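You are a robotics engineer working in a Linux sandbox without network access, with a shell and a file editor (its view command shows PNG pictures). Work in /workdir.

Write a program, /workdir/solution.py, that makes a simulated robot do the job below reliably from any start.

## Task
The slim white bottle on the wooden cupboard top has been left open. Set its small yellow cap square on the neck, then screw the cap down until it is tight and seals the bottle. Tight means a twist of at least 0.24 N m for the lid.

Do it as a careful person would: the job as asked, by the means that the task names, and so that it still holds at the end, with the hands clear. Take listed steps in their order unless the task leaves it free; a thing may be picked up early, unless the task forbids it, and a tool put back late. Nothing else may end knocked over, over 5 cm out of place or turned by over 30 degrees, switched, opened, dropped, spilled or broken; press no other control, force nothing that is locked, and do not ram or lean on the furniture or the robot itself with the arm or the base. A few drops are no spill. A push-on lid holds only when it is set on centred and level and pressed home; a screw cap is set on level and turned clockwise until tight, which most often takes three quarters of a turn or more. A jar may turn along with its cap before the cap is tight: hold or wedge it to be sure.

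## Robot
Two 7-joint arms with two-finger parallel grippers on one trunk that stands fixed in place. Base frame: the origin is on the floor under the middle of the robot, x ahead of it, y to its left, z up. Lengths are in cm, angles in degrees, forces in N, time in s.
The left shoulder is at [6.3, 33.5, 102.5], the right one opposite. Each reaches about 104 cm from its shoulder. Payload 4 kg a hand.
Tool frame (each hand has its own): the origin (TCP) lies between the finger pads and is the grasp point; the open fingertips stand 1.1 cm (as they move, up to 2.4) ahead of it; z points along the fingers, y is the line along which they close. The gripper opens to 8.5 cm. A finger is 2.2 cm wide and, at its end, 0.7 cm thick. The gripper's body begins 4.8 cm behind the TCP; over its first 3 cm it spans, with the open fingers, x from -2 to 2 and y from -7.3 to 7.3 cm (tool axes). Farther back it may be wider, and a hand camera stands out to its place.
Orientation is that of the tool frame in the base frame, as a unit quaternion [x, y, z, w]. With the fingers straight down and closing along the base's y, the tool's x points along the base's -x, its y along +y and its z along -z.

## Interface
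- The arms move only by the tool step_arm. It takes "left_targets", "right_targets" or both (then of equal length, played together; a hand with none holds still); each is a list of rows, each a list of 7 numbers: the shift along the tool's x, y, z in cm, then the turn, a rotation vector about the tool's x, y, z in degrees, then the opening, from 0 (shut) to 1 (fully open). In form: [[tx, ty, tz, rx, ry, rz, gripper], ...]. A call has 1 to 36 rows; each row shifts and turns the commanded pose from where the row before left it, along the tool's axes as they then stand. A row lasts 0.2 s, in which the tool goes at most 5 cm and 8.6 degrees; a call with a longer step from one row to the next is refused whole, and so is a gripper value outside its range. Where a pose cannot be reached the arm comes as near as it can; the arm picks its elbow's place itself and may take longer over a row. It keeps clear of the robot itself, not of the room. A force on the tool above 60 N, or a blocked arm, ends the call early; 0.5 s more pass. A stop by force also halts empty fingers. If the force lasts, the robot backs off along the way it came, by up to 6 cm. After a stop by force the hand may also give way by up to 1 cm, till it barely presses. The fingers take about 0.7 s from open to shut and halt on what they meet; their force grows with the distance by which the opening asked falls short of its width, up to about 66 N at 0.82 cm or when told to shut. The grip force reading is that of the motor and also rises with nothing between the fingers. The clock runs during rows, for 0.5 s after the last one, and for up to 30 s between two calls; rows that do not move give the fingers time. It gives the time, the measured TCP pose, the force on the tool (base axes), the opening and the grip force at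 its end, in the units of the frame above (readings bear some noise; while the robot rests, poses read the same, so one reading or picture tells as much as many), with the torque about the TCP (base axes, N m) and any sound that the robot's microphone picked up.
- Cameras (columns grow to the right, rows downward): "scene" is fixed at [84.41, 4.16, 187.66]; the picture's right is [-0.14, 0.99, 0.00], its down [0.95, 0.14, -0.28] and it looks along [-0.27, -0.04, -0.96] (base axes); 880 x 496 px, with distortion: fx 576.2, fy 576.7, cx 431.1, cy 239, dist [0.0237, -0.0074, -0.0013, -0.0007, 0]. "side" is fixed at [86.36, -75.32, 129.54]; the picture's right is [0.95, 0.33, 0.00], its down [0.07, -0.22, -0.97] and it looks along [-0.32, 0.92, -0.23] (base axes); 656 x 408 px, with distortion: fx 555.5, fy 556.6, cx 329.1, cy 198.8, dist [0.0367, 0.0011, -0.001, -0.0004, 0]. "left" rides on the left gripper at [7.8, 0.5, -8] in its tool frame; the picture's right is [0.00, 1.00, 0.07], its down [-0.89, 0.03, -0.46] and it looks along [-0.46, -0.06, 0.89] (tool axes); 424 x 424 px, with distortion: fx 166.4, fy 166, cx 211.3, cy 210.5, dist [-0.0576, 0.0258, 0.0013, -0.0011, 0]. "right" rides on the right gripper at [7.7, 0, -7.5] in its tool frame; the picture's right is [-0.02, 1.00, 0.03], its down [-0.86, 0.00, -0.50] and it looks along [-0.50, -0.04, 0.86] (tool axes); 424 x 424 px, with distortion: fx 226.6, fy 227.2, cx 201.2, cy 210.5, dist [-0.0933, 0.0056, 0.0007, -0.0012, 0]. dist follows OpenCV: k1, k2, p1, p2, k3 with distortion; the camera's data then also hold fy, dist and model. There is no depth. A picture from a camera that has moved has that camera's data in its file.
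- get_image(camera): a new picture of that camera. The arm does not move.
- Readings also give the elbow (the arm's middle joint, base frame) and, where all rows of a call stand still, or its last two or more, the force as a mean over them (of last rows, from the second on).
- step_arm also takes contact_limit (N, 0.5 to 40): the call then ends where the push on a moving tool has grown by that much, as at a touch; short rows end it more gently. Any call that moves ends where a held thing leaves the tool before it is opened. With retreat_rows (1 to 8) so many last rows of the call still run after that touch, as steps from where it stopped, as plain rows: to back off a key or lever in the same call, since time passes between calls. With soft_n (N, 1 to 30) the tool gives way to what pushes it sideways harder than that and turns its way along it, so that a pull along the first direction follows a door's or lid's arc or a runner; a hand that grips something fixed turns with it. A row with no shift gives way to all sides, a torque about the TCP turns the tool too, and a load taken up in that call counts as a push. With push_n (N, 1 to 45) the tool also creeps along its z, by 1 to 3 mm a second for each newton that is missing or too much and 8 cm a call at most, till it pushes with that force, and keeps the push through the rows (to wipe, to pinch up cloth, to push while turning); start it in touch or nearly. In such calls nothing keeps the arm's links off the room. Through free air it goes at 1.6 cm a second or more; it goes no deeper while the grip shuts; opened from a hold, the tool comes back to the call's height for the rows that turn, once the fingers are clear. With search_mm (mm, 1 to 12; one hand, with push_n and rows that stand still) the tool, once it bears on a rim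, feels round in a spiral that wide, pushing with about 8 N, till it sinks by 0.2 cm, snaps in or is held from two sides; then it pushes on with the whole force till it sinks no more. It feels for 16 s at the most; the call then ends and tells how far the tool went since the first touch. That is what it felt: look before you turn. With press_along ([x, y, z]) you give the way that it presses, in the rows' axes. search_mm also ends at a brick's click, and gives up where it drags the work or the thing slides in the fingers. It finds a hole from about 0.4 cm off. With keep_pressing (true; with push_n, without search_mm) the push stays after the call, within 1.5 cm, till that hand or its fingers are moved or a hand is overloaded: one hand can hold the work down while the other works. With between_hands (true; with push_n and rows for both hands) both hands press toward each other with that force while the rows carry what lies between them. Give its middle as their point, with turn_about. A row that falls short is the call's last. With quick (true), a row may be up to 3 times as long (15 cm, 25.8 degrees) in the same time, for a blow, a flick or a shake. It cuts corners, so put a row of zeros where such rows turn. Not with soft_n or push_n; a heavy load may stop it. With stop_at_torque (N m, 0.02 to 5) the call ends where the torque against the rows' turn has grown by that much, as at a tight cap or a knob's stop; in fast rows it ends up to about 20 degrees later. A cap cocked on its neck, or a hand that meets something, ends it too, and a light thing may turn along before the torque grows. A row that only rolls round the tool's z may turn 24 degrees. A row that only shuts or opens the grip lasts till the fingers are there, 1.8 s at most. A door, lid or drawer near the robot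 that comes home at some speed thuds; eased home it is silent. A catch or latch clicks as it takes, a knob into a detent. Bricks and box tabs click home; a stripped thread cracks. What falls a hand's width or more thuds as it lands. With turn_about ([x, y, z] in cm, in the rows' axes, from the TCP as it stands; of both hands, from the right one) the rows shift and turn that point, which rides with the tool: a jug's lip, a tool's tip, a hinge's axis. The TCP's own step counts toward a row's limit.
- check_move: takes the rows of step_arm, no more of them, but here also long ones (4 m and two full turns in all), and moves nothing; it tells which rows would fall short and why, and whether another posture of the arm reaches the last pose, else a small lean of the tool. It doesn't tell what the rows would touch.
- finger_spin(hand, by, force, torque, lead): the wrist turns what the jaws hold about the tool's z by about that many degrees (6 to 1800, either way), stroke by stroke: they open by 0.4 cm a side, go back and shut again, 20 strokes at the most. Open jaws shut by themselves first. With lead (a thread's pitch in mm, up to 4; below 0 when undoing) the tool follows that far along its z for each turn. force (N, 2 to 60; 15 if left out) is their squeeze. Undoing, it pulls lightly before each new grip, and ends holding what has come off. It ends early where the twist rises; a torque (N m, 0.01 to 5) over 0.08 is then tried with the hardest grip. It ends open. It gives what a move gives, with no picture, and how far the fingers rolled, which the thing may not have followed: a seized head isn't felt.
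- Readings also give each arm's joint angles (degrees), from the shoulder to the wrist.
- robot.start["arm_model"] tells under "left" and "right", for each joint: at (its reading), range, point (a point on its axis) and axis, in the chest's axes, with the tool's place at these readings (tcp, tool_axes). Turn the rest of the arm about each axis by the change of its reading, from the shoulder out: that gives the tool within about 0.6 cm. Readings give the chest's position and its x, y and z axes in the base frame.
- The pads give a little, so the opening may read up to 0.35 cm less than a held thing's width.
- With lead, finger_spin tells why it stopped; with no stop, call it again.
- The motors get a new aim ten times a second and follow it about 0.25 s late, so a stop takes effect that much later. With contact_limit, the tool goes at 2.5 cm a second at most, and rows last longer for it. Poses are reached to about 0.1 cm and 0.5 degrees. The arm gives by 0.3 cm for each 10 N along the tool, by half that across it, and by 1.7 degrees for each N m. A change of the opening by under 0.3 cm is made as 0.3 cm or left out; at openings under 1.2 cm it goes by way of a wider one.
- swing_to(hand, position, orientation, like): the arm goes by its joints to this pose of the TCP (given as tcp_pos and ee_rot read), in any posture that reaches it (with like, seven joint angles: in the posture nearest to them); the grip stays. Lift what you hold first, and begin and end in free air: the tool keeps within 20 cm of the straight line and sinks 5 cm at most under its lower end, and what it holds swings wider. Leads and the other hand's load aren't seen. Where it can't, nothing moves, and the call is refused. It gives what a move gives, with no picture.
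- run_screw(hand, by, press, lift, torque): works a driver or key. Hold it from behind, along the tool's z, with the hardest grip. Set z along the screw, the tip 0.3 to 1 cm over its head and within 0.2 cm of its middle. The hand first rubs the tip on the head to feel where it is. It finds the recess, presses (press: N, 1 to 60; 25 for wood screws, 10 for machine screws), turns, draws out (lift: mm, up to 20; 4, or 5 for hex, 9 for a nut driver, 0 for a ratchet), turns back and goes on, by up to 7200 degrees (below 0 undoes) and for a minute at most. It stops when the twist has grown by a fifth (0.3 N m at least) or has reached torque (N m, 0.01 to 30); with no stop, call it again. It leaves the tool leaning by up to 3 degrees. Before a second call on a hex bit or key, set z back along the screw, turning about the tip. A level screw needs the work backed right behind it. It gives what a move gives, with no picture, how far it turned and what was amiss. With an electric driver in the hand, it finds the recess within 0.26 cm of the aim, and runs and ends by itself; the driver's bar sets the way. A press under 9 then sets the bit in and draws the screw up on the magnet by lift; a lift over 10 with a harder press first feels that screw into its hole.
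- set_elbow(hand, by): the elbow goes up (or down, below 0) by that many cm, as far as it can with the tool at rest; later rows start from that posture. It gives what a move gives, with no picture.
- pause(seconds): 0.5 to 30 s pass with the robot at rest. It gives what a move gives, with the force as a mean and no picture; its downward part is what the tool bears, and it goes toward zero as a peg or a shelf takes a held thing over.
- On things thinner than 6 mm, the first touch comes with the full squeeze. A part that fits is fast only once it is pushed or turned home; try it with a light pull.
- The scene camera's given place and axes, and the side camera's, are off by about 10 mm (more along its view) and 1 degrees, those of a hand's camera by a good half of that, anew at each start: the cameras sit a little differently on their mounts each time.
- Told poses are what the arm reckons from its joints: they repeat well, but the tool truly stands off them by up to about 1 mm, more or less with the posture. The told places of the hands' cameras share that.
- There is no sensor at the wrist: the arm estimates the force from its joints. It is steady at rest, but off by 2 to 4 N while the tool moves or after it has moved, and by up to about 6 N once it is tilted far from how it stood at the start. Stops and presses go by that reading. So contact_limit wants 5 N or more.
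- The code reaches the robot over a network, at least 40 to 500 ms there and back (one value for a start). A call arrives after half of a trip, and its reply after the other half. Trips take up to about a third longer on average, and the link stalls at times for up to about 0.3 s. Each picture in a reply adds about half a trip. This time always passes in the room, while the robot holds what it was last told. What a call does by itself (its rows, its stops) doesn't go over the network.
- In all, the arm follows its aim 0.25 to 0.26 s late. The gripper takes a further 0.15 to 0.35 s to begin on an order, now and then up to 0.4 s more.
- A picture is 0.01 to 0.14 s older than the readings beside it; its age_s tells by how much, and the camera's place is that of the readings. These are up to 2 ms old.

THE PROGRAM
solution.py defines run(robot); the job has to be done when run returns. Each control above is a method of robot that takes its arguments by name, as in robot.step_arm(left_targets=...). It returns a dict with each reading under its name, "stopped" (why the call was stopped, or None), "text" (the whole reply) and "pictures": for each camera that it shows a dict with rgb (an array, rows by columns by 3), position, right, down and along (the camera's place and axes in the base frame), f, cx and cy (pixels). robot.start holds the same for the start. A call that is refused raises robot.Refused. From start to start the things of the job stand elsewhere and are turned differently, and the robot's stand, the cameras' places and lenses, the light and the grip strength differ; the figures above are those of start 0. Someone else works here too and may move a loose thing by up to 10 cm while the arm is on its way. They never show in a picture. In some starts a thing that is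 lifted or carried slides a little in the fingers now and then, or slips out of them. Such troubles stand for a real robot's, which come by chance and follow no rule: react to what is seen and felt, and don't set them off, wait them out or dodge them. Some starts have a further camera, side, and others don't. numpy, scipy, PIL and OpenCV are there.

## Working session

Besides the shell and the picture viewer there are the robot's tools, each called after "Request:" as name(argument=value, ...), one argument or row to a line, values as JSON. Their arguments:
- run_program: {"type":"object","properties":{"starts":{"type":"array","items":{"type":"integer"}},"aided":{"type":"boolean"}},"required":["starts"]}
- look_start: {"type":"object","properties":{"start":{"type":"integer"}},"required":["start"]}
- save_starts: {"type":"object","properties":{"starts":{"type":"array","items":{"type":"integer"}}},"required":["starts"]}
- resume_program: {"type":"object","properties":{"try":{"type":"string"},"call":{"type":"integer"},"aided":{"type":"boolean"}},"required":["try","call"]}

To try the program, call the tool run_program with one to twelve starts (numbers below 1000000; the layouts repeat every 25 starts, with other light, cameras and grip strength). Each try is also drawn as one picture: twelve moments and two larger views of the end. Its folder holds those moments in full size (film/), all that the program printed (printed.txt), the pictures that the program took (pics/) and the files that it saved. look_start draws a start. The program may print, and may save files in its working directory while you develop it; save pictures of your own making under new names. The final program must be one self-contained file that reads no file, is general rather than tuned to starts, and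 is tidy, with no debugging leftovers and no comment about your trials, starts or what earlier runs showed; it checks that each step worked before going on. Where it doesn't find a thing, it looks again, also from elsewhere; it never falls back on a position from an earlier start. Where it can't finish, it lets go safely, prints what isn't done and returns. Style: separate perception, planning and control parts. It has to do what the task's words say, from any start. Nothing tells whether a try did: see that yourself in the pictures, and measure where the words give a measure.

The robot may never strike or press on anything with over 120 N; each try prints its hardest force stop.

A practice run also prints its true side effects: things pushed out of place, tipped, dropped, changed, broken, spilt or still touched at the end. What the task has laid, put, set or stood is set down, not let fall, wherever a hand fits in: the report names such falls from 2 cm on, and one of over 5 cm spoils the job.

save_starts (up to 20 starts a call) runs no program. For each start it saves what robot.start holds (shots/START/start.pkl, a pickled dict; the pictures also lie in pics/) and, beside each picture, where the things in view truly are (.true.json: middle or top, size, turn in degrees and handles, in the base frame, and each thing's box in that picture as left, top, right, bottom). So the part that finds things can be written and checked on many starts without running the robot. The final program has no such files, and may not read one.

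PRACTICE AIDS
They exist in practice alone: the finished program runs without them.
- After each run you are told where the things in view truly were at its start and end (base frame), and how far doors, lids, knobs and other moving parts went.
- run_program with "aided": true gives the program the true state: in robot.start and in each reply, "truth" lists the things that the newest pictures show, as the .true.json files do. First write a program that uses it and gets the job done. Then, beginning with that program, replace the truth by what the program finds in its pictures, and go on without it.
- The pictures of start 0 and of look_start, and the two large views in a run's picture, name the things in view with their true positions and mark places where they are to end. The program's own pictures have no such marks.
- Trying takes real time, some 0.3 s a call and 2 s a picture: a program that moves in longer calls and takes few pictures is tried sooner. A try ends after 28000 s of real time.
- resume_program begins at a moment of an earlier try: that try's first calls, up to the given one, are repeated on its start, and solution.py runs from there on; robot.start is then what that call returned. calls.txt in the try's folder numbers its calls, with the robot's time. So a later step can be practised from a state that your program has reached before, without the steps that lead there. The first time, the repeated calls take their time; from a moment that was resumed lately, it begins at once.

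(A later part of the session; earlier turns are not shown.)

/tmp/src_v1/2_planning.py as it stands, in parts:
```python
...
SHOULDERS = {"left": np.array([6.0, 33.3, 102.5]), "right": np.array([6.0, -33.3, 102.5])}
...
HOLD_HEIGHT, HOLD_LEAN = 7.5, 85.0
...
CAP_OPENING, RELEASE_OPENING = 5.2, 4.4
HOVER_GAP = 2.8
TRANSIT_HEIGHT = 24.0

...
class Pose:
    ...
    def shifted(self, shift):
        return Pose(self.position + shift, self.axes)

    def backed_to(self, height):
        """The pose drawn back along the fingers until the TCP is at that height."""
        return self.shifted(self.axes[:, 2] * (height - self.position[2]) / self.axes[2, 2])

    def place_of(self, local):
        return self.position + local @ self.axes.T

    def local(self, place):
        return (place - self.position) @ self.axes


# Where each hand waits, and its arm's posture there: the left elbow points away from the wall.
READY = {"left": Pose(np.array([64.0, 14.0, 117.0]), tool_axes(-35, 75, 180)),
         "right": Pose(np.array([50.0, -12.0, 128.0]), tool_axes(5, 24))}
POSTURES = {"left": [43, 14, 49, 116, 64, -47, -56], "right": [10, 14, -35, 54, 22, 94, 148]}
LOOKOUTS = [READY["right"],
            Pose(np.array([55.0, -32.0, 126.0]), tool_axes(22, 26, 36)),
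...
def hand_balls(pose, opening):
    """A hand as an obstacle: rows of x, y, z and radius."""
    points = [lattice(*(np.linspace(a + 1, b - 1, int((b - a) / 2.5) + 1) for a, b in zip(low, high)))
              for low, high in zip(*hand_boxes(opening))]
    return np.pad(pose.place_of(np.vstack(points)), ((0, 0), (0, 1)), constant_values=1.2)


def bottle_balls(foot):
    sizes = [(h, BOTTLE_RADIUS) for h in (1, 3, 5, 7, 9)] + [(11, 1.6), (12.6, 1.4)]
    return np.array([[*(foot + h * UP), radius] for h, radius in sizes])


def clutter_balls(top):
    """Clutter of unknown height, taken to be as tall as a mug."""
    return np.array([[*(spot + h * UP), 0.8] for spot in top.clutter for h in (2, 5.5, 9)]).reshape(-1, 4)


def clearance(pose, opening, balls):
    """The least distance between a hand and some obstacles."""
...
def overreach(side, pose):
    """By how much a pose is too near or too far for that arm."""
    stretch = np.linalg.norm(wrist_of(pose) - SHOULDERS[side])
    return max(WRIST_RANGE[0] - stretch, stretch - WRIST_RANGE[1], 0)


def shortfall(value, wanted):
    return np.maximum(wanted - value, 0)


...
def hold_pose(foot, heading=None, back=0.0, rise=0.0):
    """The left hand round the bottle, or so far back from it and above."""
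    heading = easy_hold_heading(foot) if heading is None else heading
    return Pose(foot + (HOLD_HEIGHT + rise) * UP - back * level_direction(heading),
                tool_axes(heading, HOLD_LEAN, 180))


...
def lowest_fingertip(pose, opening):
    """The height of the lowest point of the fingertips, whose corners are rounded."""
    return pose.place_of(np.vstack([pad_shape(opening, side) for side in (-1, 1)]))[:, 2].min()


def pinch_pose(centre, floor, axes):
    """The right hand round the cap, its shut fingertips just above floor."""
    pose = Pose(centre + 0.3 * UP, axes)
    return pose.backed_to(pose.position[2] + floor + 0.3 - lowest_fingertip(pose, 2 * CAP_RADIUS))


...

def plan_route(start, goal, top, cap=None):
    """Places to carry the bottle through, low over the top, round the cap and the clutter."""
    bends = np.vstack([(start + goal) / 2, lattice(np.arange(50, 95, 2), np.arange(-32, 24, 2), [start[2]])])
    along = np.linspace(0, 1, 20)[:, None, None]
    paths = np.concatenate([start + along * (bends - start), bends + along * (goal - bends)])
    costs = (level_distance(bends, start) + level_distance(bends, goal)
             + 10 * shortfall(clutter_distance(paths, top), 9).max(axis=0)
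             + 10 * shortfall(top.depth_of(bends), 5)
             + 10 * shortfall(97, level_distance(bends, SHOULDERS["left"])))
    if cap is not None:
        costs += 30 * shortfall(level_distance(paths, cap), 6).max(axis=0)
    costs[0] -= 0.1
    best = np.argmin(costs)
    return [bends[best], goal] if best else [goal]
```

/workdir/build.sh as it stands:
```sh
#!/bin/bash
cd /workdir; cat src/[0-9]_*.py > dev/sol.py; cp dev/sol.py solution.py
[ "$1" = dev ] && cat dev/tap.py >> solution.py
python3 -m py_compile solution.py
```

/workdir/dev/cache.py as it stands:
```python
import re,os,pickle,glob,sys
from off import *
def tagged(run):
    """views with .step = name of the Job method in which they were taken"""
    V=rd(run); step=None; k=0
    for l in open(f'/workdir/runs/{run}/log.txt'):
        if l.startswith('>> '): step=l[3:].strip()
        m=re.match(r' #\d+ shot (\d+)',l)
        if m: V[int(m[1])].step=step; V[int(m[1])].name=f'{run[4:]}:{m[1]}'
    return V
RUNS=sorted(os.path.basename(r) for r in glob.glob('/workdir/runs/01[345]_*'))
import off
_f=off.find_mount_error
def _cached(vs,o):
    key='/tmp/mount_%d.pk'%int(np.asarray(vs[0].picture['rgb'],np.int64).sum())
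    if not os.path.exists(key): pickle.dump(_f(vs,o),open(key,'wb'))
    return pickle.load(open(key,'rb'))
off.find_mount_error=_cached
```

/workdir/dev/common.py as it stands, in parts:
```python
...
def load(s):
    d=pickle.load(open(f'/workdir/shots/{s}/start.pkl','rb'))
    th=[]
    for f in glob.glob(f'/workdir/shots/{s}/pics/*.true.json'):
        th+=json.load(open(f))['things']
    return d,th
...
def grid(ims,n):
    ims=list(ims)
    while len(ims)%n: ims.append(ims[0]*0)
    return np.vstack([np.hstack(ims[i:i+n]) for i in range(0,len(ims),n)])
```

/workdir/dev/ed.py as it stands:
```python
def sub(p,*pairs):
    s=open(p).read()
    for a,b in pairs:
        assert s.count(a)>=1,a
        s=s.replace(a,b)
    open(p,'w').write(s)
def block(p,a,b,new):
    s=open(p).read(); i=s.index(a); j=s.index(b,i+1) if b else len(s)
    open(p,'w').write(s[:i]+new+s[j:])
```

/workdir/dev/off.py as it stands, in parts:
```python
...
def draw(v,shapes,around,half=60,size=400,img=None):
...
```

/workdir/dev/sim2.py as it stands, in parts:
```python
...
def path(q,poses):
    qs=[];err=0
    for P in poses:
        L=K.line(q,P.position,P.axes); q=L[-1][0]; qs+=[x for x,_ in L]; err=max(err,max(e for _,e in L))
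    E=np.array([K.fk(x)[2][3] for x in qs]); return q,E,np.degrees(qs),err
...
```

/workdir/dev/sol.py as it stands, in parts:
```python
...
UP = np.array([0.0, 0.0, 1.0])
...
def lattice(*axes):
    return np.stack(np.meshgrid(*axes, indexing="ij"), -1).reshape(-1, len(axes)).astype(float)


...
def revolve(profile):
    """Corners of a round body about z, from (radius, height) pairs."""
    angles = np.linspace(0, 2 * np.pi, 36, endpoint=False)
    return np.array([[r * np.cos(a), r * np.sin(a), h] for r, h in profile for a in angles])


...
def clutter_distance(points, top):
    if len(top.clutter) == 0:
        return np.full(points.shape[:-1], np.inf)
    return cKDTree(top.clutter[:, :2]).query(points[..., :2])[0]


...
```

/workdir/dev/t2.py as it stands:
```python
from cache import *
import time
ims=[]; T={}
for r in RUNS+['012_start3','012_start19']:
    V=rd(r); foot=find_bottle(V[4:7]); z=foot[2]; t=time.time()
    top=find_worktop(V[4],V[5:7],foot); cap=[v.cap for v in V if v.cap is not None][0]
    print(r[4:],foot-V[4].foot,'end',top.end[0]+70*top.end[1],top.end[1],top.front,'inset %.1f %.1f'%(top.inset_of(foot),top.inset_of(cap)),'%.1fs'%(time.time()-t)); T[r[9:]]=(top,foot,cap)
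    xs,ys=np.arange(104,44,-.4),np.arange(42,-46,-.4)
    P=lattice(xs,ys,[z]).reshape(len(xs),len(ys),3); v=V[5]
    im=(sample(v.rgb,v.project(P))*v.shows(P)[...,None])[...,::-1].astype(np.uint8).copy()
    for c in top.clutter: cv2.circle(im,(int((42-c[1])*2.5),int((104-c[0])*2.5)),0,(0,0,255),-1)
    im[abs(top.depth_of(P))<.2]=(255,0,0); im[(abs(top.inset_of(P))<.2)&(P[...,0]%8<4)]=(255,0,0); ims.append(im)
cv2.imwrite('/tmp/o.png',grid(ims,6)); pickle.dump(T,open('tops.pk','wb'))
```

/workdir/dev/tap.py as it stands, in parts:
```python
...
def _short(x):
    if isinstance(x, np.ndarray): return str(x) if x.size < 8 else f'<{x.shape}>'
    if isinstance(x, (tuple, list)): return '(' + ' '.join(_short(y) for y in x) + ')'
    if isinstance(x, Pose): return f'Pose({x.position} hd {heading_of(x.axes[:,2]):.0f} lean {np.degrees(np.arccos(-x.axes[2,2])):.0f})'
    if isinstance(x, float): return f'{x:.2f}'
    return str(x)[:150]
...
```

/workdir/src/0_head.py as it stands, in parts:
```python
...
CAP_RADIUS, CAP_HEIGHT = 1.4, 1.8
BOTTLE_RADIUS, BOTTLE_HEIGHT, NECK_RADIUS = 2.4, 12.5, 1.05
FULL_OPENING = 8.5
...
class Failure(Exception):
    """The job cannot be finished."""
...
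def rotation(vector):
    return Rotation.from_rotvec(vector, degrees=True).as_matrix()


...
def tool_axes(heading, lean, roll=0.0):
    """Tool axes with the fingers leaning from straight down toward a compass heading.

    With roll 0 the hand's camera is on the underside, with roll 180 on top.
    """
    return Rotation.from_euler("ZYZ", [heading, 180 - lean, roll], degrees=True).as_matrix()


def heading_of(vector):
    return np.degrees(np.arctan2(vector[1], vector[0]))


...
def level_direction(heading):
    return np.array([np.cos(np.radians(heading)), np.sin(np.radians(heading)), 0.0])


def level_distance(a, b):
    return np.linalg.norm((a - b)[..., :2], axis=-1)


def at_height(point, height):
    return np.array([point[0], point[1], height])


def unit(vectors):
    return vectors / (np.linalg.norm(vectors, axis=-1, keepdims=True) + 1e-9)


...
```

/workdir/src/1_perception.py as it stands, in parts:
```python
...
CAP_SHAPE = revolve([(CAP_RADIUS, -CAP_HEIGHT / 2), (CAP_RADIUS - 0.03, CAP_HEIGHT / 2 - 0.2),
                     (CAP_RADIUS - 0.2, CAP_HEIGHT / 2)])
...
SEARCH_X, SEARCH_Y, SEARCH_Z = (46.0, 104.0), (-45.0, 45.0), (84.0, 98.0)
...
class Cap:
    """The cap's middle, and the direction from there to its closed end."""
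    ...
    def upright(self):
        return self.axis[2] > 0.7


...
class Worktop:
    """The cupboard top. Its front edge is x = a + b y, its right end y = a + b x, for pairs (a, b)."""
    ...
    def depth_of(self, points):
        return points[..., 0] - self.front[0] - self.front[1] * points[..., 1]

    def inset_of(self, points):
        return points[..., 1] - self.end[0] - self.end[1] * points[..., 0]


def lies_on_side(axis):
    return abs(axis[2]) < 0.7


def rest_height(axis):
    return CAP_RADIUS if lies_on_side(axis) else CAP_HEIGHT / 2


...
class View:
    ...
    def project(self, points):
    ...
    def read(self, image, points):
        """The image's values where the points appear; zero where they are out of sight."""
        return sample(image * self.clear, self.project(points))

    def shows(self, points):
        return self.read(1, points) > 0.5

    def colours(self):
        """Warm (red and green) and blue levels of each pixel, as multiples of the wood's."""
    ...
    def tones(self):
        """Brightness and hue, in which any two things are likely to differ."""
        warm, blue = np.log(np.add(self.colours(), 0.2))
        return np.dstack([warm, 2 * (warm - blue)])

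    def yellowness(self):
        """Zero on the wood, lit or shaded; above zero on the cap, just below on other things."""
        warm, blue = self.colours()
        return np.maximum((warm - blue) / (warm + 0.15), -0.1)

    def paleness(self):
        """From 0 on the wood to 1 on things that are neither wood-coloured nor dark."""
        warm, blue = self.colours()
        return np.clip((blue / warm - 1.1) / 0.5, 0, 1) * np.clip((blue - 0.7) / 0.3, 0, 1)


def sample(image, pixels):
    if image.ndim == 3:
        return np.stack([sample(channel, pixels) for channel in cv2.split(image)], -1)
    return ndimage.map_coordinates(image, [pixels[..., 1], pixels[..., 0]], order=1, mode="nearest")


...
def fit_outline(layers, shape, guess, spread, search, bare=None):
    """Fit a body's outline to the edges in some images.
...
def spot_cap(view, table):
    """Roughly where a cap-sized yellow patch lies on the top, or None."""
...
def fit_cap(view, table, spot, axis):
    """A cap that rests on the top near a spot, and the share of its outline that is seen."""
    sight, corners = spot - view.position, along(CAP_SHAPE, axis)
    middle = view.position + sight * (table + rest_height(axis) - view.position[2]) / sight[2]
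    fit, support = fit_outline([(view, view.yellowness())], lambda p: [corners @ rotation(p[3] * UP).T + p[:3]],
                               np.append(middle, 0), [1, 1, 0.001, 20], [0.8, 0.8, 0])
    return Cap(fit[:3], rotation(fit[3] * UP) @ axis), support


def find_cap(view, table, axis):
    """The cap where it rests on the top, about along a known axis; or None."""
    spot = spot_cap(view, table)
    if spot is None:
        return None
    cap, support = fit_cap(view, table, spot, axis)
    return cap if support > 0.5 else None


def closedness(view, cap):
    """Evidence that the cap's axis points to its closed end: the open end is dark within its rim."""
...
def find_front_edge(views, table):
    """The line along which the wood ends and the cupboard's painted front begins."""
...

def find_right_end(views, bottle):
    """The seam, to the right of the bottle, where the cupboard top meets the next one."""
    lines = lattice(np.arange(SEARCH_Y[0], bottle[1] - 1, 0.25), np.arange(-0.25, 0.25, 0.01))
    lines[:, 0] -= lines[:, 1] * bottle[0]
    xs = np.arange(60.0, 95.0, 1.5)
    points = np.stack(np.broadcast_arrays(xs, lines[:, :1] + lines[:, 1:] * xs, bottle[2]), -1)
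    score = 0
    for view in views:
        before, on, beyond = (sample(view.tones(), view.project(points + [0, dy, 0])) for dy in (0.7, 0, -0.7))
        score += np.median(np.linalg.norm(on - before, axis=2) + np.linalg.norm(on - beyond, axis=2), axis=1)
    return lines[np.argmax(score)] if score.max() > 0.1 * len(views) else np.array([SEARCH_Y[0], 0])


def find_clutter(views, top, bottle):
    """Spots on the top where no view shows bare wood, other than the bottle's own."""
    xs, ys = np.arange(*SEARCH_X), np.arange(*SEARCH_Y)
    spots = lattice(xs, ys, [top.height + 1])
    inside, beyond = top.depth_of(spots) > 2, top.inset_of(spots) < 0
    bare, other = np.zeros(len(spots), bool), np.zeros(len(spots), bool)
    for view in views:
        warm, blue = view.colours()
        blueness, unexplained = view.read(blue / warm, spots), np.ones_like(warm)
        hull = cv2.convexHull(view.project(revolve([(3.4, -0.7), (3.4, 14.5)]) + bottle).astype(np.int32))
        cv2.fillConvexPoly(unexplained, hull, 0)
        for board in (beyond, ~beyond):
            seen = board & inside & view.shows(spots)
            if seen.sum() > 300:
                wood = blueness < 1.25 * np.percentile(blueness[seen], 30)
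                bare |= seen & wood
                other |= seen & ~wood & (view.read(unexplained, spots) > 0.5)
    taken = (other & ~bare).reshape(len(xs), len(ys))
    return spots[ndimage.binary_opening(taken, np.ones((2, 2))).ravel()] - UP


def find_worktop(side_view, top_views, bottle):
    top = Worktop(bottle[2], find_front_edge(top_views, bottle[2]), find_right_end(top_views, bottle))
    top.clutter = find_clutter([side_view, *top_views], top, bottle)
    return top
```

View /tmp/o.png

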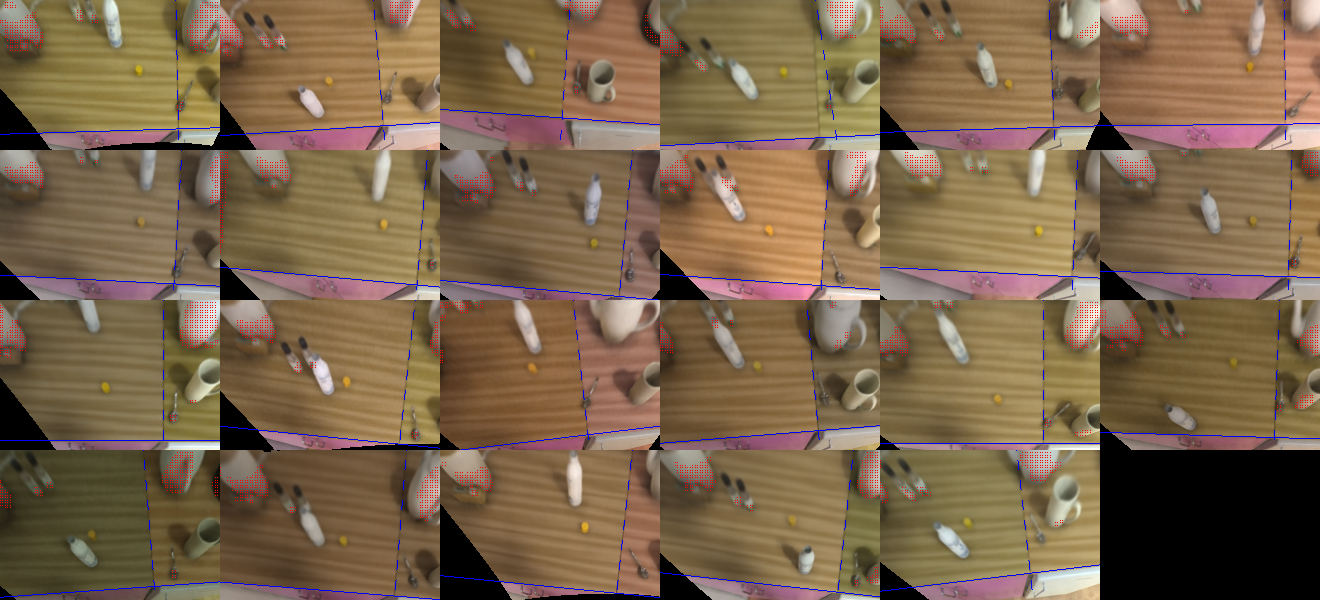

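```bash
cd /workdir; cat > /tmp/e2.py <<'E'
import sys; sys.path.insert(0,'dev'); from ed import *
P='src/1_perception.py'
sub(P,('def find_right_end(views, bottle):','def find_right_end(views, bottle, slant):'),
('bottle[1] - 1, 0.25), np.arange(-0.25, 0.25, 0.01))','bottle[1] - 1, 0.25), slant + np.linspace(-0.03, 0.03, 7))'),
('''        before, on, beyond = (sample(view.tones(), view.project(points + [0, dy, 0])) for dy in (0.7, 0, -0.7))
        score += np.median(np.linalg.norm(on - before, axis=2) + np.linalg.norm(on - beyond, axis=2), axis=1)
    return lines[np.argmax(score)] if score.max() > 0.1 * len(views)''',
'''        tones = sample(view.tones(), view.project(points + lattice([0], [-0.7, 0, 0.7], [0])[:, None, None]))
        score += np.percentile(np.linalg.norm(np.diff(tones, axis=0), axis=3).sum(axis=0), 30, axis=1)
    return lines[np.argmax(score)] if score.max() > 0.06 * len(views)'''),
('''    top = Worktop(bottle[2], find_front_edge(top_views, bottle[2]), find_right_end(top_views, bottle))
''','''    front = find_front_edge(top_views, bottle[2])
    top = Worktop(bottle[2], front, find_right_end(top_views, bottle, -front[1]))
'''))
block(P,'def find_clutter(','def find_worktop','''def find_clutter(views, top, bottle):
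    """Spots on the top where no view shows bare wood, other than the bottle's own."""
    xs, ys = np.arange(*SEARCH_X), np.arange(*SEARCH_Y)
    spots = lattice(xs, ys, [top.height + 2]).reshape(len(xs), len(ys), 3)
    inside, beyond = top.depth_of(spots) > 2, top.inset_of(spots) < 0
    bare, other = np.zeros_like(inside), np.zeros_like(inside)
    for view in views:
        warm, blue = view.colours()
        blueness, seen = view.read(blue / warm, spots), inside & view.shows(spots)
        covered = np.zeros_like(seen)
        for board in (seen & beyond, seen & ~beyond):
            covered |= board & (blueness > 1.25 * (np.percentile(blueness[board], 30) if board.sum() > 300 else 1))
        bare |= seen & ~ndimage.binary_dilation(covered)
        unexplained = np.ones_like(warm)
        hull = cv2.convexHull(view.project(revolve([(3.6, -0.9), (3.6, 14.5)]) + bottle).astype(np.int32))
        cv2.fillConvexPoly(unexplained, hull, 0)
        other |= covered & (view.read(unexplained, spots) > 0.5)
    return spots[ndimage.binary_opening(other & ~bare, np.ones((2, 2)))] - 2 * UP


''')
E
python3 /tmp/e2.py; ./build.sh dev; cd dev; python3 - <<'E'
from ed import *
s=open('t2.py').read(); i=s.index("    print(r[4:]"); j=s.index("T[r[9:]]")
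open('t2.py','w').write(s[:i]+'''    th={tuple(t['centre']):t['name'][:6] for v in V[4:7] for t in v.d['truth'] if t['name'] in('oil dropper bottle','mug','teaspoon','teapot') and t['centre'][1]>-44 and t['centre'][0]<103}
    print(r[9:],'end %.1f'%(top.end[0]+70*top.end[1]),'own %.1f'%clutter_distance(foot,top),*['%s(%d,%d) %.1f'%(n,c[0],c[1],d) for c,n in th.items() if (d:=clutter_distance(np.array(c),top))>2]); '''+s[j:])
E
python3 t2.py
cat > t4.py <<'E'
from cache import *
import sol
for r in RUNS:
    line=r[9:]
    for v in tagged(r):
        if v.step in('seek_cap','sight_cap') and v.cap is not None:
            z=v.cap[2]-.9; s=spot_cap(v,z)
            if s is None: line+=' | NONE'; continue
            c,u=fit_cap(v,z,s,UP); line+=' | %.1f %.2f %.2f'%(np.linalg.norm(c.middle-v.cap),u,closedness(v,c))
    print(line)
E
python3 t4.py
```

```text
0 end -28.8 own 9.9 teaspo(65,-31) 2.8
1 end -21.9 own 28.3 teaspo(69,-26) 22.8 mug(64,-42) 29.4
21 end -7.3 own 19.3 teaspo(72,-12) 2.7 mug(65,-21) 7.6
2 end -20.3 own 15.5 teaspo(66,-25) 4.5 mug(68,-35) 11.8
4 end -26.8 own 22.2 teaspo(71,-28) 16.9 mug(64,-42) 21.7
5 end -31.9 own 24.8 teaspo(62,-38) 29.9
6 end -28.5 own 19.4 teaspo(59,-30) 3.8
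7 end -38.3 own 22.1 teaspo(62,-42) 3.2
8 end -32.0 own 23.0 teaspo(58,-34) 42.8
10 end -23.5 own 8.2 oil dr(87,19) 4.3 teaspo(56,-28) 2.9 mug(67,-40) 16.9
11 end -35.4 own 19.1 teaspo(65,-39) 2.9
12 end -33.7 own 28.4 teaspo(63,-36) 2.6
13 end -23.2 own 12.6 teaspo(61,-27) 3.1
14 end -32.2 own 10.0 teaspo(54,-35) 2.1
15 end -14.9 own 21.8 teaspo(66,-18) 25.5 mug(66,-38) 22.5
16 end -19.5 own 13.6 teaspo(67,-22) 15.6 mug(62,-34) 20.2
17 end -23.2 own 18.2 teaspo(57,-28) 2.8 mug(54,-39) 2.0
18 end -28.4 own 32.7 teaspo(65,-29) 2.7
20 end -17.9 own 31.0 teaspo(58,-27) 2.8 mug(64,-37) 2.4
22 end -29.4 own 9.6 teaspo(55,-33) 2.6
9 end -31.0 own 28.6 teaspo(58,-36) 35.3
3 end -31.3 own 19.7 teaspo(56,-35) 3.1
19 end -16.4 own 24.9 teaspo(73,-20) 3.2
0 | 0.4 1.00 0.11 | 0.2 0.85 0.13 | 0.1 0.75 0.12 | 0.1 0.85 0.07 | 0.1 0.86 0.03
1 | 0.7 0.90 0.11 | 0.4 0.72 0.12 | 0.3 0.79 0.11 | 0.2 0.89 0.01 | 0.2 0.81 0.00
21 | 0.4 0.85 0.10 | 0.2 0.89 0.10 | 0.1 0.85 0.09 | 0.4 0.54 0.07 | 1.4 0.25 0.06
2 | 0.5 1.00 0.11 | 0.2 1.00 0.12 | 0.1 0.88 0.11 | 0.1 0.97 0.09 | 0.1 0.91 0.07
4 | 0.6 0.89 0.12 | 0.3 0.82 0.12 | 0.2 0.80 0.11 | 0.2 0.91 0.03 | 0.2 0.84 0.01
5 | 0.2 1.00 0.11 | 0.2 0.94 0.12 | 0.1 0.81 0.11 | 0.1 0.95 0.00 | 0.1 0.94 -0.01
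6 | 0.3 1.00 0.11 | 0.2 0.89 0.12 | 0.1 0.88 0.11 | 0.2 0.88 0.09 | 0.2 0.85 0.07
7 | 0.3 0.84 0.11 | 0.3 0.71 0.12 | 0.2 0.74 0.11 | 0.1 0.79 0.05 | 0.0 0.84 0.02
8 | 0.1 0.94 0.12 | 0.1 0.93 0.12 | 0.0 0.85 0.11 | 0.1 0.76 0.09 | 0.0 0.88 0.07
10 | 0.3 1.00 0.11 | 0.1 0.95 0.12 | 0.2 0.90 0.11 | 0.3 0.70 0.09 | 0.2 0.72 0.08
11 | 0.4 0.99 0.12 | 0.2 0.93 0.13 | 0.1 0.86 0.11 | 0.1 0.88 0.05 | 0.0 0.93 0.01
12 | 0.5 0.94 0.11 | 0.3 0.90 0.12 | 0.1 0.88 0.11 | 0.1 0.95 -0.02 | 0.0 0.93 -0.01
13 | 0.2 1.00 0.12 | 0.1 0.95 0.12 | 0.1 0.96 0.11 | 0.0 0.82 0.09 | 0.1 0.84 0.08
14 | 0.4 0.93 0.12 | 0.2 0.85 0.13 | 0.1 0.71 0.11 | 0.0 0.61 0.10 | 0.1 0.80 0.08
15 | 0.5 0.72 0.10 | 0.4 0.72 0.11 | 0.1 0.72 0.10 | 0.1 0.86 0.08 | 0.1 0.56 0.06
16 | 0.3 0.96 0.11 | 0.2 0.91 0.10 | 0.2 0.89 0.09 | 0.3 0.88 -0.00 | 0.3 0.59 0.03
17 | 0.1 0.91 0.13 | 0.0 0.86 0.12 | 0.1 0.84 0.11 | 0.1 0.81 0.09 | 0.1 0.90 0.08
18 | 0.4 0.99 0.11 | 0.3 0.71 0.13 | 0.2 0.72 0.11 | 0.1 0.79 0.10 | 0.1 0.74 0.08
20 | 0.7 0.99 0.11 | 0.4 0.78 0.13 | 0.3 0.74 0.11 | 0.2 0.66 0.10 | 0.1 0.78 0.08
22 | 0.2 1.00 0.12 | 0.1 0.94 0.13 | 0.1 0.82 0.12 | 0.1 0.79 0.10 | 0.1 0.69 0.09
9 | 0.3 0.93 0.12 | 0.2 0.89 0.13 | 0.2 0.79 0.11 | 0.1 0.78 0.10 | 0.1 0.85 0.08
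```

```bash
cd /workdir/dev; cat > t3.py <<'E'
from cache import *
ims=[]
for r,k in (('013_start21',4),('013_start21',3),('015_start15',4),('015_start16',4),('015_start14',3),('015_start18',1)):
    v=[v for v in tagged(r) if v.step in('seek_cap','sight_cap')][k]
    z=v.cap[2]-.9; s=spot_cap(v,z); c,u=fit_cap(v,z,s,UP); h=600/np.linalg.norm(v.position-v.cap); print(s-v.cap)
    ims+=[draw(v,[],v.cap,h,220),draw(v,[(CAP_SHAPE+c.middle,(0,0,255))],v.cap,h,220,(v.yellowness()*1.3+.2)*v.clear)]
cv2.imwrite('/tmp/o.png',grid(ims,6))
E
python3 t3.py
```

```text
[-1.6 -0.3  0.2]
[-0.4 -0.3  0.2]
[-0.9 -0.6  0.2]
[-1.4  0.1  0.2]
[0.5 0.2 0.2]
[ 0.5 -0.2  0.2]
```

View /tmp/o.png

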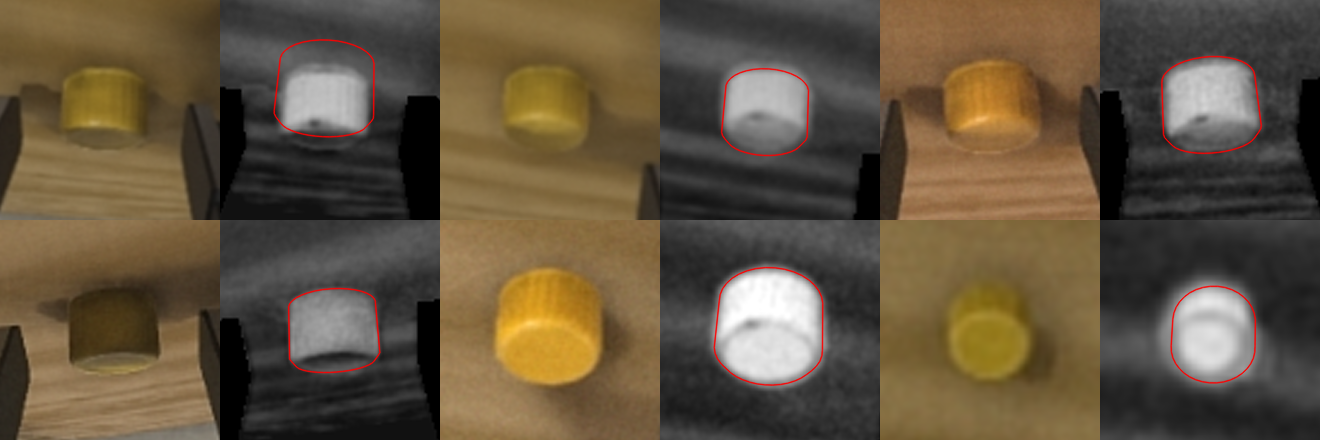

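```bash
cd /workdir/dev; cat > t4.py <<'E'
from cache import *
def variants(v):
    w,b=v.colours(); W=cv2.GaussianBlur(w,(0,0),6)
    y=np.maximum((w-b)/(W+.1),-.1)
    return dict(norm=v.yellowness(),raw=np.maximum(w-b,-.1),blur=y,both=np.dstack([y,.5*w/(W+.1)]))
R={}
for r in RUNS:
    for k,v in enumerate([v for v in tagged(r) if v.step in('seek_cap','sight_cap') and v.cap is not None]):
        z=v.cap[2]-.9; s=spot_cap(v,z); s[2]=v.cap[2]
        for n,im in variants(v).items():
            f,u=fit_outline([(v,im)],lambda p:[CAP_SHAPE+p],s,[1.5,1.5,.001],[1.6,1.6,0])
            R.setdefault((k,n),[]).append([*(f-v.cap)[:2],u])
for k in sorted(R): A=np.array(R[k]); print(k,'mean',A.mean(0),'sd',A[:,:2].std(0),'max',abs(A[:,:2]).max(0),'minsup %.2f'%A[:,2].min())
E
python3 t4.py
```

```text
(0, 'blur') mean [-0.04 -0.11  0.99] sd [0.34 0.18] max [0.71 0.36] minsup 0.90
(0, 'both') mean [-0.02 -0.11  1.  ] sd [0.34 0.18] max [0.7  0.38] minsup 0.95
(0, 'norm') mean [ 0.01 -0.06  0.94] sd [0.36 0.19] max [0.69 0.42] minsup 0.70
(0, 'raw') mean [-0.04 -0.12  0.99] sd [0.33 0.18] max [0.71 0.37] minsup 0.93
(1, 'blur') mean [-0.03 -0.06  0.97] sd [0.18 0.11] max [0.43 0.23] minsup 0.81
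(1, 'both') mean [-0.02 -0.06  0.99] sd [0.19 0.11] max [0.43 0.25] minsup 0.95
(1, 'norm') mean [0.03 0.02 0.86] sd [0.2  0.13] max [0.4  0.34] minsup 0.69
(1, 'raw') mean [-0.03 -0.07  0.97] sd [0.18 0.11] max [0.43 0.23] minsup 0.85
(2, 'blur') mean [ 0.01 -0.03  0.93] sd [0.12 0.08] max [0.27 0.19] minsup 0.79
(2, 'both') mean [ 0.01 -0.03  0.97] sd [0.12 0.09] max [0.28 0.2 ] minsup 0.93
(2, 'norm') mean [0.03 0.01 0.82] sd [0.12 0.09] max [0.26 0.25] minsup 0.71
(2, 'raw') mean [ 0.01 -0.03  0.93] sd [0.12 0.08] max [0.28 0.19] minsup 0.80
(3, 'blur') mean [ 0.04 -0.01  0.95] sd [0.12 0.07] max [0.3  0.19] minsup 0.65
(3, 'both') mean [ 0.04 -0.    0.97] sd [0.12 0.07] max [0.3 0.2] minsup 0.70
(3, 'norm') mean [0.05 0.01 0.81] sd [0.15 0.08] max [0.39 0.25] minsup 0.54
(3, 'raw') mean [ 0.03 -0.01  0.95] sd [0.12 0.07] max [0.3  0.19] minsup 0.64
(4, 'blur') mean [ 0.05 -0.    0.91] sd [0.15 0.06] max [0.43 0.14] minsup 0.50
(4, 'both') mean [ 0.04 -0.01  0.95] sd [0.12 0.06] max [0.34 0.15] minsup 0.66
(4, 'norm') mean [ 0.03 -0.02  0.8 ] sd [0.17 0.06] max [0.6  0.14] minsup 0.50
(4, 'raw') mean [ 0.06 -0.    0.9 ] sd [0.15 0.06] max [0.46 0.15] minsup 0.44
```

```bash
cd /workdir; cat > /tmp/e3.py <<'E'
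import sys; sys.path.insert(0,'dev'); from ed import *
P='src/1_perception.py'
sub(P,('''    def paleness(self):''','''    def cap_tones(self):
        """Yellowness and brightness by the light round about, which leaves edges where they are."""
        warm, blue = self.colours()
        light = cv2.GaussianBlur(warm, (0, 0), 6) + 0.1
        return np.dstack([np.maximum((warm - blue) / light, -0.1), 0.5 * warm / light])

    def paleness(self):'''),
('fit_outline([(view, view.yellowness())], lambda p: [corners','fit_outline([(view, view.cap_tones())], lambda p: [corners'),
('[1, 1, 0.001, 20], [0.8, 0.8, 0]','[1.5, 1.5, 0.001, 20], [1.6, 1.6, 0]'),
('fit_outline([(view, view.yellowness())],\n','fit_outline([(view, view.cap_tones()[..., 0])],\n'),
('return cap if support > 0.5 else None','return cap if support > 0.55 else None'))

P='src/2_planning.py'
sub(P,('TRANSIT_HEIGHT = 24.0','CARRY_HEIGHT, TRANSIT_HEIGHT = 18.0, 24.0\nPINCH_LEANS = (20, 27, 34, 41)\nPUT_HEADING = 5.0'),
('''    def backed_to(self, height):
        """The pose drawn back along the fingers until the TCP is at that height."""
        return self.shifted(self.axes[:, 2] * (height - self.position[2]) / self.axes[2, 2])
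''','''    def backed_to(self, height):
        """The pose drawn back along the fingers until the TCP is at that height."""
        return self.shifted(self.axes[:, 2] * (height - self.position[2]) / self.axes[2, 2])

    def rolled(self, angle):
        return Pose(self.position, self.axes @ rotation([0, 0, angle]))
'''),
('''        return (place - self.position) @ self.axes
''','''        return (place - self.position) @ self.axes

    def cap_in_hand(self, cap):
        return Cap(self.local(cap.middle), cap.axis @ self.axes)

    def cap_in_room(self, held):
        return Cap(self.place_of(held.middle), self.axes @ held.axis)
'''),
('''def bottle_balls(foot):
    sizes = [(h, BOTTLE_RADIUS) for h in (1, 3, 5, 7, 9)] + [(11, 1.6), (12.6, 1.4)]
    return np.array([[*(foot + h * UP), radius] for h, radius in sizes])
''','''def holder_balls(hold):
    """The left hand and the bottle in it."""
    sizes = [(h, BOTTLE_RADIUS) for h in (1, 3, 5, 7, 9)] + [(11, 1.6), (12.2, 1.3)]
    bottle = [[*(hold.position + (h - HOLD_HEIGHT) * UP), radius] for h, radius in sizes]
    return np.vstack([bottle, hand_balls(hold, 2 * BOTTLE_RADIUS)])
'''))
block(P,'def pinch_pose(','def plan_route(','''def pinch_pose(middle, floor, axes):
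    """The right hand round the cap, its shut fingertips just above floor."""
    pose = Pose(middle + 0.3 * UP, axes)
    return pose.backed_to(pose.position[2] + floor + 0.3 - lowest_fingertip(pose, 2 * CAP_RADIUS))


def raised(pose, height):
    """The right hand drawn up from a pose. An upright hand leans outward on the way, to stay in reach."""
    rise = max(height - pose.position[2], 0)
    if pose.axes[2, 2] > -0.99:
        return pose.backed_to(pose.position[2] + rise)
    hinge = level_direction(heading_of(pose.position - SHOULDERS["right"]) - 90)
    return Pose(pose.position + rise * UP, rotation(min(2.5 * rise, 20) * hinge) @ pose.axes)


def plan_carry_height(start, goal, top, hold):
    """The height at which to carry the cap: low, unless the left hand is in the way."""
    first, last = (raised(pose, top.height + CARRY_HEIGHT) for pose in (start, goal))
    obstacles = holder_balls(hold)
    gap = min(clearance(Pose(position, axes), 2 * CAP_RADIUS, obstacles)
              for position in np.linspace(first.position, last.position, 12) for axes in (first.axes, last.axes))
    return top.height + (CARRY_HEIGHT if gap > 1.5 else TRANSIT_HEIGHT)


def seating_heading(hold):
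    """The right hand's heading at which both cameras see the cap, from well apart."""
    return heading_of(hold.axes[:, 2]) + 48


def turns_left(axis):
    """How many times a cap that is put down like this has to be taken and turned to be upright.

    Rolling a half-leaning hand over turns the cap by a quarter, which stands it upright if its
    closed end faced the hand. Any other cap on its side has to be swivelled first.
    """
    if axis[2] > 0.98:
        return 0
    if abs(axis[2]) > 0.2:
        return np.inf
    return 1 if axis @ level_direction(PUT_HEADING) < -0.9 else 2


def plan_put_axes(cap, axes):
    """Given the tool's axes as it takes a cap: the turns then left, and the axes to put it down with."""
    choices = [tool_axes(PUT_HEADING, lean) for lean in (*PINCH_LEANS, 0)]
    choices += [tool_axes(PUT_HEADING, lean, 180) for lean in (0, 90 - PINCH_LEANS[-1])]
    return min(((turns_left(put @ (cap.axis @ axes)), put) for put in choices), key=lambda choice: choice[0])


def cap_grips(cap):
    """Tool axes that bring the pads flat against the cap, as (cost, axes)."""
    outward = heading_of(cap.middle - SHOULDERS["right"])
    swings, grips = (15, 30, 45, 60, 80), []
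    if lies_on_side(cap.axis):
        swing = (outward - heading_of(cap.axis) + 10) % 180 - 10
        swings, grips = [(swing + 10) % 90 - 10], [(0, tool_axes(outward - swing, 0))]
    return grips + [(0.05 * swing + 0.3 * (lean - PINCH_LEANS[0]), tool_axes(outward - swing, lean))
                    for swing, lean in itertools.product(swings, PINCH_LEANS)]


def cap_pinches(cap, top):
    """The ways to take the cap from the top, as (cost, pose), the cheapest first."""
    clutter, pinches = clutter_balls(top), []
    for cost, axes in cap_grips(cap):
        pose = pinch_pose(cap.middle, top.height, axes)
        if overreach("right", pose) + overreach("right", raised(pose, top.height + TRANSIT_HEIGHT)) == 0:
            cost += 10 * shortfall(clearance(pose, CAP_OPENING, clutter), 2)
            cost += 0 if cap.upright else 12 * plan_put_axes(cap, axes)[0]
            pinches += [(cost, pose)] if cost < np.inf else []
    if not pinches:
        raise Failure("the cap is out of the right hand's reach")
    return sorted(pinches, key=lambda pinch: pinch[0])


def best_pinch(pinches, hold):
    """The best (cost, pose) while the left hand holds the bottle."""
    obstacles, best = holder_balls(hold), (np.inf, None)
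    for cost, pose in pinches:
        if cost >= best[0]:
            break
        gap = min(clearance(raised(pose, pose.position[2] + rise), CAP_OPENING, obstacles) for rise in (0, 5))
        best = min(best, (cost + 25 * shortfall(gap, 3), pose), key=lambda pinch: pinch[0])
    return best


def turning_pinch(cap, floor, axes, put_axes):
    """A pinch that keeps the fingertips off the top both where the cap is taken and where it is put."""
    put_middle = at_height(cap.middle, floor + rest_height(put_axes @ (cap.axis @ axes)))
    middle = max(pinch_pose(cap.middle, floor, axes).local(cap.middle),
                 pinch_pose(put_middle, floor, put_axes).local(put_middle), key=lambda middle: middle[2])
    return Pose(cap.middle - axes @ middle, axes)


def upright_overreach(point):
    return overreach("right", Pose(point, tool_axes(0, 0)))


def suits_screwing(foot):
    return upright_overreach(foot + (BOTTLE_HEIGHT + 3) * UP) == 0


def clutter_distance(points, top):
    if len(top.clutter) == 0:
        return np.full(points.shape[:-1], np.inf)
    return cKDTree(top.clutter[:, :2]).query(points[..., :2])[0]


def free_spots(top):
    spots = lattice(np.arange(50, 82, 1.5), np.arange(-30, 26, 1.5), [top.height])
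    return spots[(top.depth_of(spots) > 5) & (top.inset_of(spots) > 2.5)]


def crampedness(spots, top):
    """A cost for being near the top's edges or the things on it."""
    return (1.5 * shortfall(top.depth_of(spots), 10) + 3 * shortfall(top.inset_of(spots), 7)
            + 5 * shortfall(clutter_distance(spots, top), 10))


def plan_put(held, axes, top, hold):
    """The pose that puts the held cap down on a free spot, in reach of the upright hand."""
    spots, obstacles = free_spots(top), np.vstack([holder_balls(hold), clutter_balls(top)])
    costs = crampedness(spots, top) + [10 * upright_overreach(spot + [1.5, 0, 3]) for spot in spots]
    best_cost, best_pose = np.inf, None
    for index in np.argsort(costs):
        if costs[index] >= best_cost:
            break
        pose = Pose(spots[index] + rest_height(axes @ held.axis) * UP - axes @ held.middle, axes)
        cost = costs[index] + 15 * shortfall(clearance(pose, CAP_OPENING, obstacles), 5)
        if cost < best_cost:
            best_cost, best_pose = cost, pose
    return best_pose


def plan_stand(foot, top, cap=None):
    """Where to stand the bottle: in reach for screwing and, if the cap is given, out of its way.

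    Where no spot does both, one that frees the cap is chosen. For a cap that has to be turned
    over, the bottle stands well to the left.
    """
    spots = np.vstack([foot, free_spots(top)])
    costs = 0.5 * level_distance(spots, foot) + crampedness(spots, top)
    if cap is None or cap.upright:
        costs += (1000 if cap is None else 35) * np.array([not suits_screwing(spot) for spot in spots])
    else:
        costs += 4 * shortfall(spots[:, 1], 13)
    costs[0] -= 6
    clutter, pinches = clutter_balls(top), None if cap is None else cap_pinches(cap, top)
    best_cost, best_spot = np.inf, None
    for index in np.argsort(costs):
        cost, spot = costs[index], spots[index]
        if cost >= best_cost:
            break
        hold = hold_pose(spot)
        cost += 100 * overreach("left", hold) + 15 * shortfall(clearance(hold, FULL_OPENING, clutter), 2)
        if cap is not None:
            cost += best_pinch(pinches, hold)[0] - pinches[0][0]
        if cost < best_cost:
            best_cost, best_spot = cost, spot
    return best_spot


''')
sub(P,('''             + 10 * shortfall(top.depth_of(bends), 5)
''','''             + 10 * shortfall(np.minimum(top.depth_of(bends), top.inset_of(bends)), 5)
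'''),('''    along = np.linspace(0, 1, 20)[:, None, None]
    paths = np.concatenate([start + along * (bends - start), bends + along * (goal - bends)])''','''    shares = np.linspace(0, 1, 20)[:, None, None]
    paths = np.concatenate([start + shares * (bends - start), bends + shares * (goal - bends)])'''))
E
python3 /tmp/e3.py; ./build.sh dev; cd dev; cat > t7.py <<'E'
from off import *
import time
T=pickle.load(open('tops.pk','rb'))
def hl(p): return '%d/%d'%(heading_of(p.axes[:,2]),round(np.degrees(np.arccos(-p.axes[2,2]))))
for k,(top,foot,c) in T.items():
    t=time.time(); cap=Cap(c,UP); s=plan_stand(foot,top,cap); h=hold_pose(s); p=best_pinch(cap_pinches(cap,top),h)[1]
    s2=s if suits_screwing(s) else plan_stand(s,top)
    goal=Pose(s2+18.2*UP,tool_axes(seating_heading(hold_pose(s2)),20))
    line=f'{k} b{foot[:2].round()} c{c[:2].round()} s{s[:2].round(1)} r{len(plan_route(foot,s,top,c))} {hl(p)} gap {clearance(p,5.2,holder_balls(h)):.1f} {"" if s2 is s else s2[:2]} d/i {top.depth_of(s2):.0f} {top.inset_of(s2):.0f} H{plan_carry_height(p,goal,top,hold_pose(s2))-top.height:.0f}'
    cap=Cap(c,-UP); line+=' || '
    for i in range(5):
        if cap.upright: break
        s=plan_stand(s,top,cap); h=hold_pose(s); p=best_pinch(cap_pinches(cap,top),h)[1]; A=plan_put_axes(cap,p.axes)[1]
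        p=turning_pinch(cap,top.height,p.axes,A); held=p.cap_in_hand(cap); q=plan_put(held,A,top,h); cap=q.cap_in_room(held)
        if lies_on_side(cap.axis): cap.axis=unit(cap.axis*[1,1,0])
        line+=f'({s[0]:.0f},{s[1]:.0f}) {hl(p)}>({cap.middle[0]:.0f},{cap.middle[1]:.0f}) '
    print(line,'%.1fs'%(time.time()-t))
E
python3 t7.py
```

```text
/workdir/dev/t7.py:4: RuntimeWarning: invalid value encountered in arccos
  def hl(p): return '%d/%d'%(heading_of(p.axes[:,2]),round(np.degrees(np.arccos(-p.axes[2,2]))))
Traceback (most recent call last):
  File "/workdir/dev/t7.py", line 16, in <module>
    line+=f'({s[0]:.0f},{s[1]:.0f}) {hl(p)}>({cap.middle[0]:.0f},{cap.middle[1]:.0f}) '
                                     ~~^^^
  File "/workdir/dev/t7.py", line 4, in hl
    def hl(p): return '%d/%d'%(heading_of(p.axes[:,2]),round(np.degrees(np.arccos(-p.axes[2,2]))))
                                                       ~~~~~^^^^^^^^^^^^^^^^^^^^^^^^^^^^^^^^^^^^^
ValueError: cannot convert float NaN to integer
```

```bash
cd /workdir/dev; sed -i 's/np.arccos(-p.axes\[2,2\])/np.arccos(-.99999*p.axes[2,2])/' t7.py; sed -i 's/np.arccos(-x.axes\[2,2\])/np.arccos(-.99999*x.axes[2,2])/' tap.py; python3 t7.py | tr -s ' '
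```

```text
0 b[87. -4.] c[ 76. -13.] s[60.5 -3. ] r1 1/20 gap 4.3 d/i 9 26 H18 || (62,14) 1/34>(64,-14) (62,14) 5/0>(64,-14) (62,14) 5/34>(64,-14) 0.2s
1 b[59. 3.] c[72. -2.] s[62. 9.] r1 10/20 gap 3.9 [62. -6.] d/i 9 17 H18 || (62,14) 10/34>(64,-12) (62,14) 5/0>(64,-12) (62,14) 5/34>(64,-12) 0.3s
21 b[73. 7.] c[82. 5.] s[69.5 15. ] r1 12/34 gap 3.7 [69.5 15. ] d/i 11 22 H18 || (70,15) 12/34>(64,0) (70,15) 5/0>(64,0) (70,15) 4/34>(64,0) 0.2s
2 b[67. 5.] c[74. -7.] s[57.5 3. ] r1 5/20 gap 5.7 d/i 10 24 H18 || (58,14) 5/34>(65,-9) (58,14) 5/0>(65,-9) (58,14) 5/34>(65,-9) 0.1s
4 b[71. -2.] c[70. -9.] s[59. -1.5] r1 5/20 gap 2.9 d/i 6 26 H18 || (62,14) 5/34>(64,-20) (62,14) 5/0>(64,-20) (62,14) 5/34>(64,-20) 0.2s
5 b[ 84. -19.] c[ 77. -18.] s[63.5 -7.5] r2 -2/20 gap 3.4 d/i 9 24 H18 || (65,14) -2/34>(71,-22) (65,14) 5/0>(71,-22) (65,14) 5/34>(71,-22) 0.1s
6 b[ 90. -16.] c[ 74. -14.] s[60.5 -4.5] r2 0/20 gap 3.3 d/i 9 24 H18 || (64,14) 0/34>(62,-10) (64,14) 5/0>(62,-10) (64,14) 4/34>(62,-10) 0.2s
7 b[ 86. -21.] c[ 73. -23.] s[ 65. -12.] r1 -6/20 gap 3.3 d/i 13 26 H18 || (65,14) -6/34>(62,-26) (65,14) 5/0>(62,-26) (65,14) 5/34>(62,-26) 0.2s
8 b[ 76. -18.] c[ 66. -19.] s[60.5 -6. ] r1 -1/20 gap 3.8 d/i 13 25 H18 || (60,14) -1/34>(70,-22) (60,14) 5/0>(70,-22) (60,14) 4/34>(70,-22) 0.3s
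10 b[78. 10.] c[71. -2.] s[75.5 10.5] r1 11/20 gap 3.1 [62. -6.] d/i 11 17 H18 || (76,14) 11/34>(62,-9) (76,14) 5/0>(62,-9) (76,14) 4/34>(62,-9) 0.3s
11 b[ 88. -19.] c[ 71. -21.] s[63.5 -9. ] r1 -3/20 gap 3.2 d/i 9 26 H18 || (66,14) -3/34>(71,-20) (66,14) 5/0>(71,-20) (66,14) 5/34>(71,-20) 0.2s
12 b[73. -4.] c[ 75. -19.] s[63.5 -7.5] r1 -3/20 gap 4.4 d/i 9 26 H18 || (65,14) -3/34>(65,-21) (65,14) 5/0>(72,-26) (65,14) 4/34>(65,-21) 0.1s
13 b[93. 4.] c[68. -0.] s[54.5 6. ] r2 12/20 gap 3.3 d/i 6 29 H18 || (59,14) 12/34>(59,-9) (59,14) 5/0>(59,-9) (59,14) 4/34>(59,-9) 0.3s
14 b[68. -1.] c[70. -8.] s[57.5 0. ] r1 6/20 gap 3.7 d/i 8 31 H18 || (62,14) 6/34>(59,-15) (62,14) 5/0>(59,-15) (62,14) 4/34>(59,-15) 0.2s
15 b[85. 4.] c[75. 5.] s[53. 6.] r2 13/27 gap 4.0 d/i 5 23 H18 || (58,14) 13/34>(59,-2) (58,14) 5/0>(59,-2) (58,14) 4/34>(59,-2) 0.2s
16 b[78. 10.] c[76. 2.] s[ 59. -15.] r2 -17/34 gap 4.0 d/i 8 5 H24 || (60,14) 12/34>(60,-3) (60,14) 5/0>(60,-3) (60,14) 4/34>(60,-3) 0.2s
17 b[81. 9.] c[64. -5.] s[54.5 6. ] r1 11/20 gap 4.1 d/i 8 29 H18 || (58,14) 11/34>(58,-2) (58,14) 5/0>(58,-3) (58,14) 4/34>(58,-2) 0.3s
18 b[54. 6.] c[ 78. -11.] s[54.4 6.1] r2 2/20 gap 10.0 d/i 4 34 H18 || (60,14) 2/34>(70,-14) (60,14) 5/0>(71,-21) (60,14) 4/0>(71,-20) (60,14) 5/34>(70,-14) 0.2s
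20 b[60. 5.] c[69. 5.] s[57.5 12. ] r1 15/20 gap 3.2 [57.5 1.5] d/i 9 20 H18 || (58,14) 15/34>(59,-8) (58,14) 5/0>(59,-8) (58,14) 5/34>(59,-8) 0.4s
22 b[68. 3.] c[67. -7.] s[57.5 3. ] r1 8/20 gap 3.3 d/i 9 31 H18 || (59,14) 8/34>(58,-9) (59,14) 5/0>(58,-9) (59,14) 4/34>(58,-9) 0.2s
9 b[ 84. -12.] c[ 72. -15.] s[62. -6.] r1 0/20 gap 3.4 d/i 13 24 H18 || (62,14) 0/34>(58,-22) (62,14) 5/0>(58,-22) (62,14) 4/34>(58,-22) 0.2s
3 b[ 57. -16.] c[ 75. -10.] s[ 56. -22.5] r1 -11/20 gap 3.2 d/i 8 7 H18 || (62,14) 3/34>(59,-21) (62,14) 5/0>(59,-21) (62,14) 5/34>(59,-21) 0.3s
19 b[63. 9.] c[74. 7.] s[62. 15.] r1 15/27 gap 3.5 [62. -7.5] d/i 8 10 H24 || (62,15) 15/34>(65,-8) (62,15) 5/0>(65,-8) (62,15) 5/34>(65,-8) 0.2s
```

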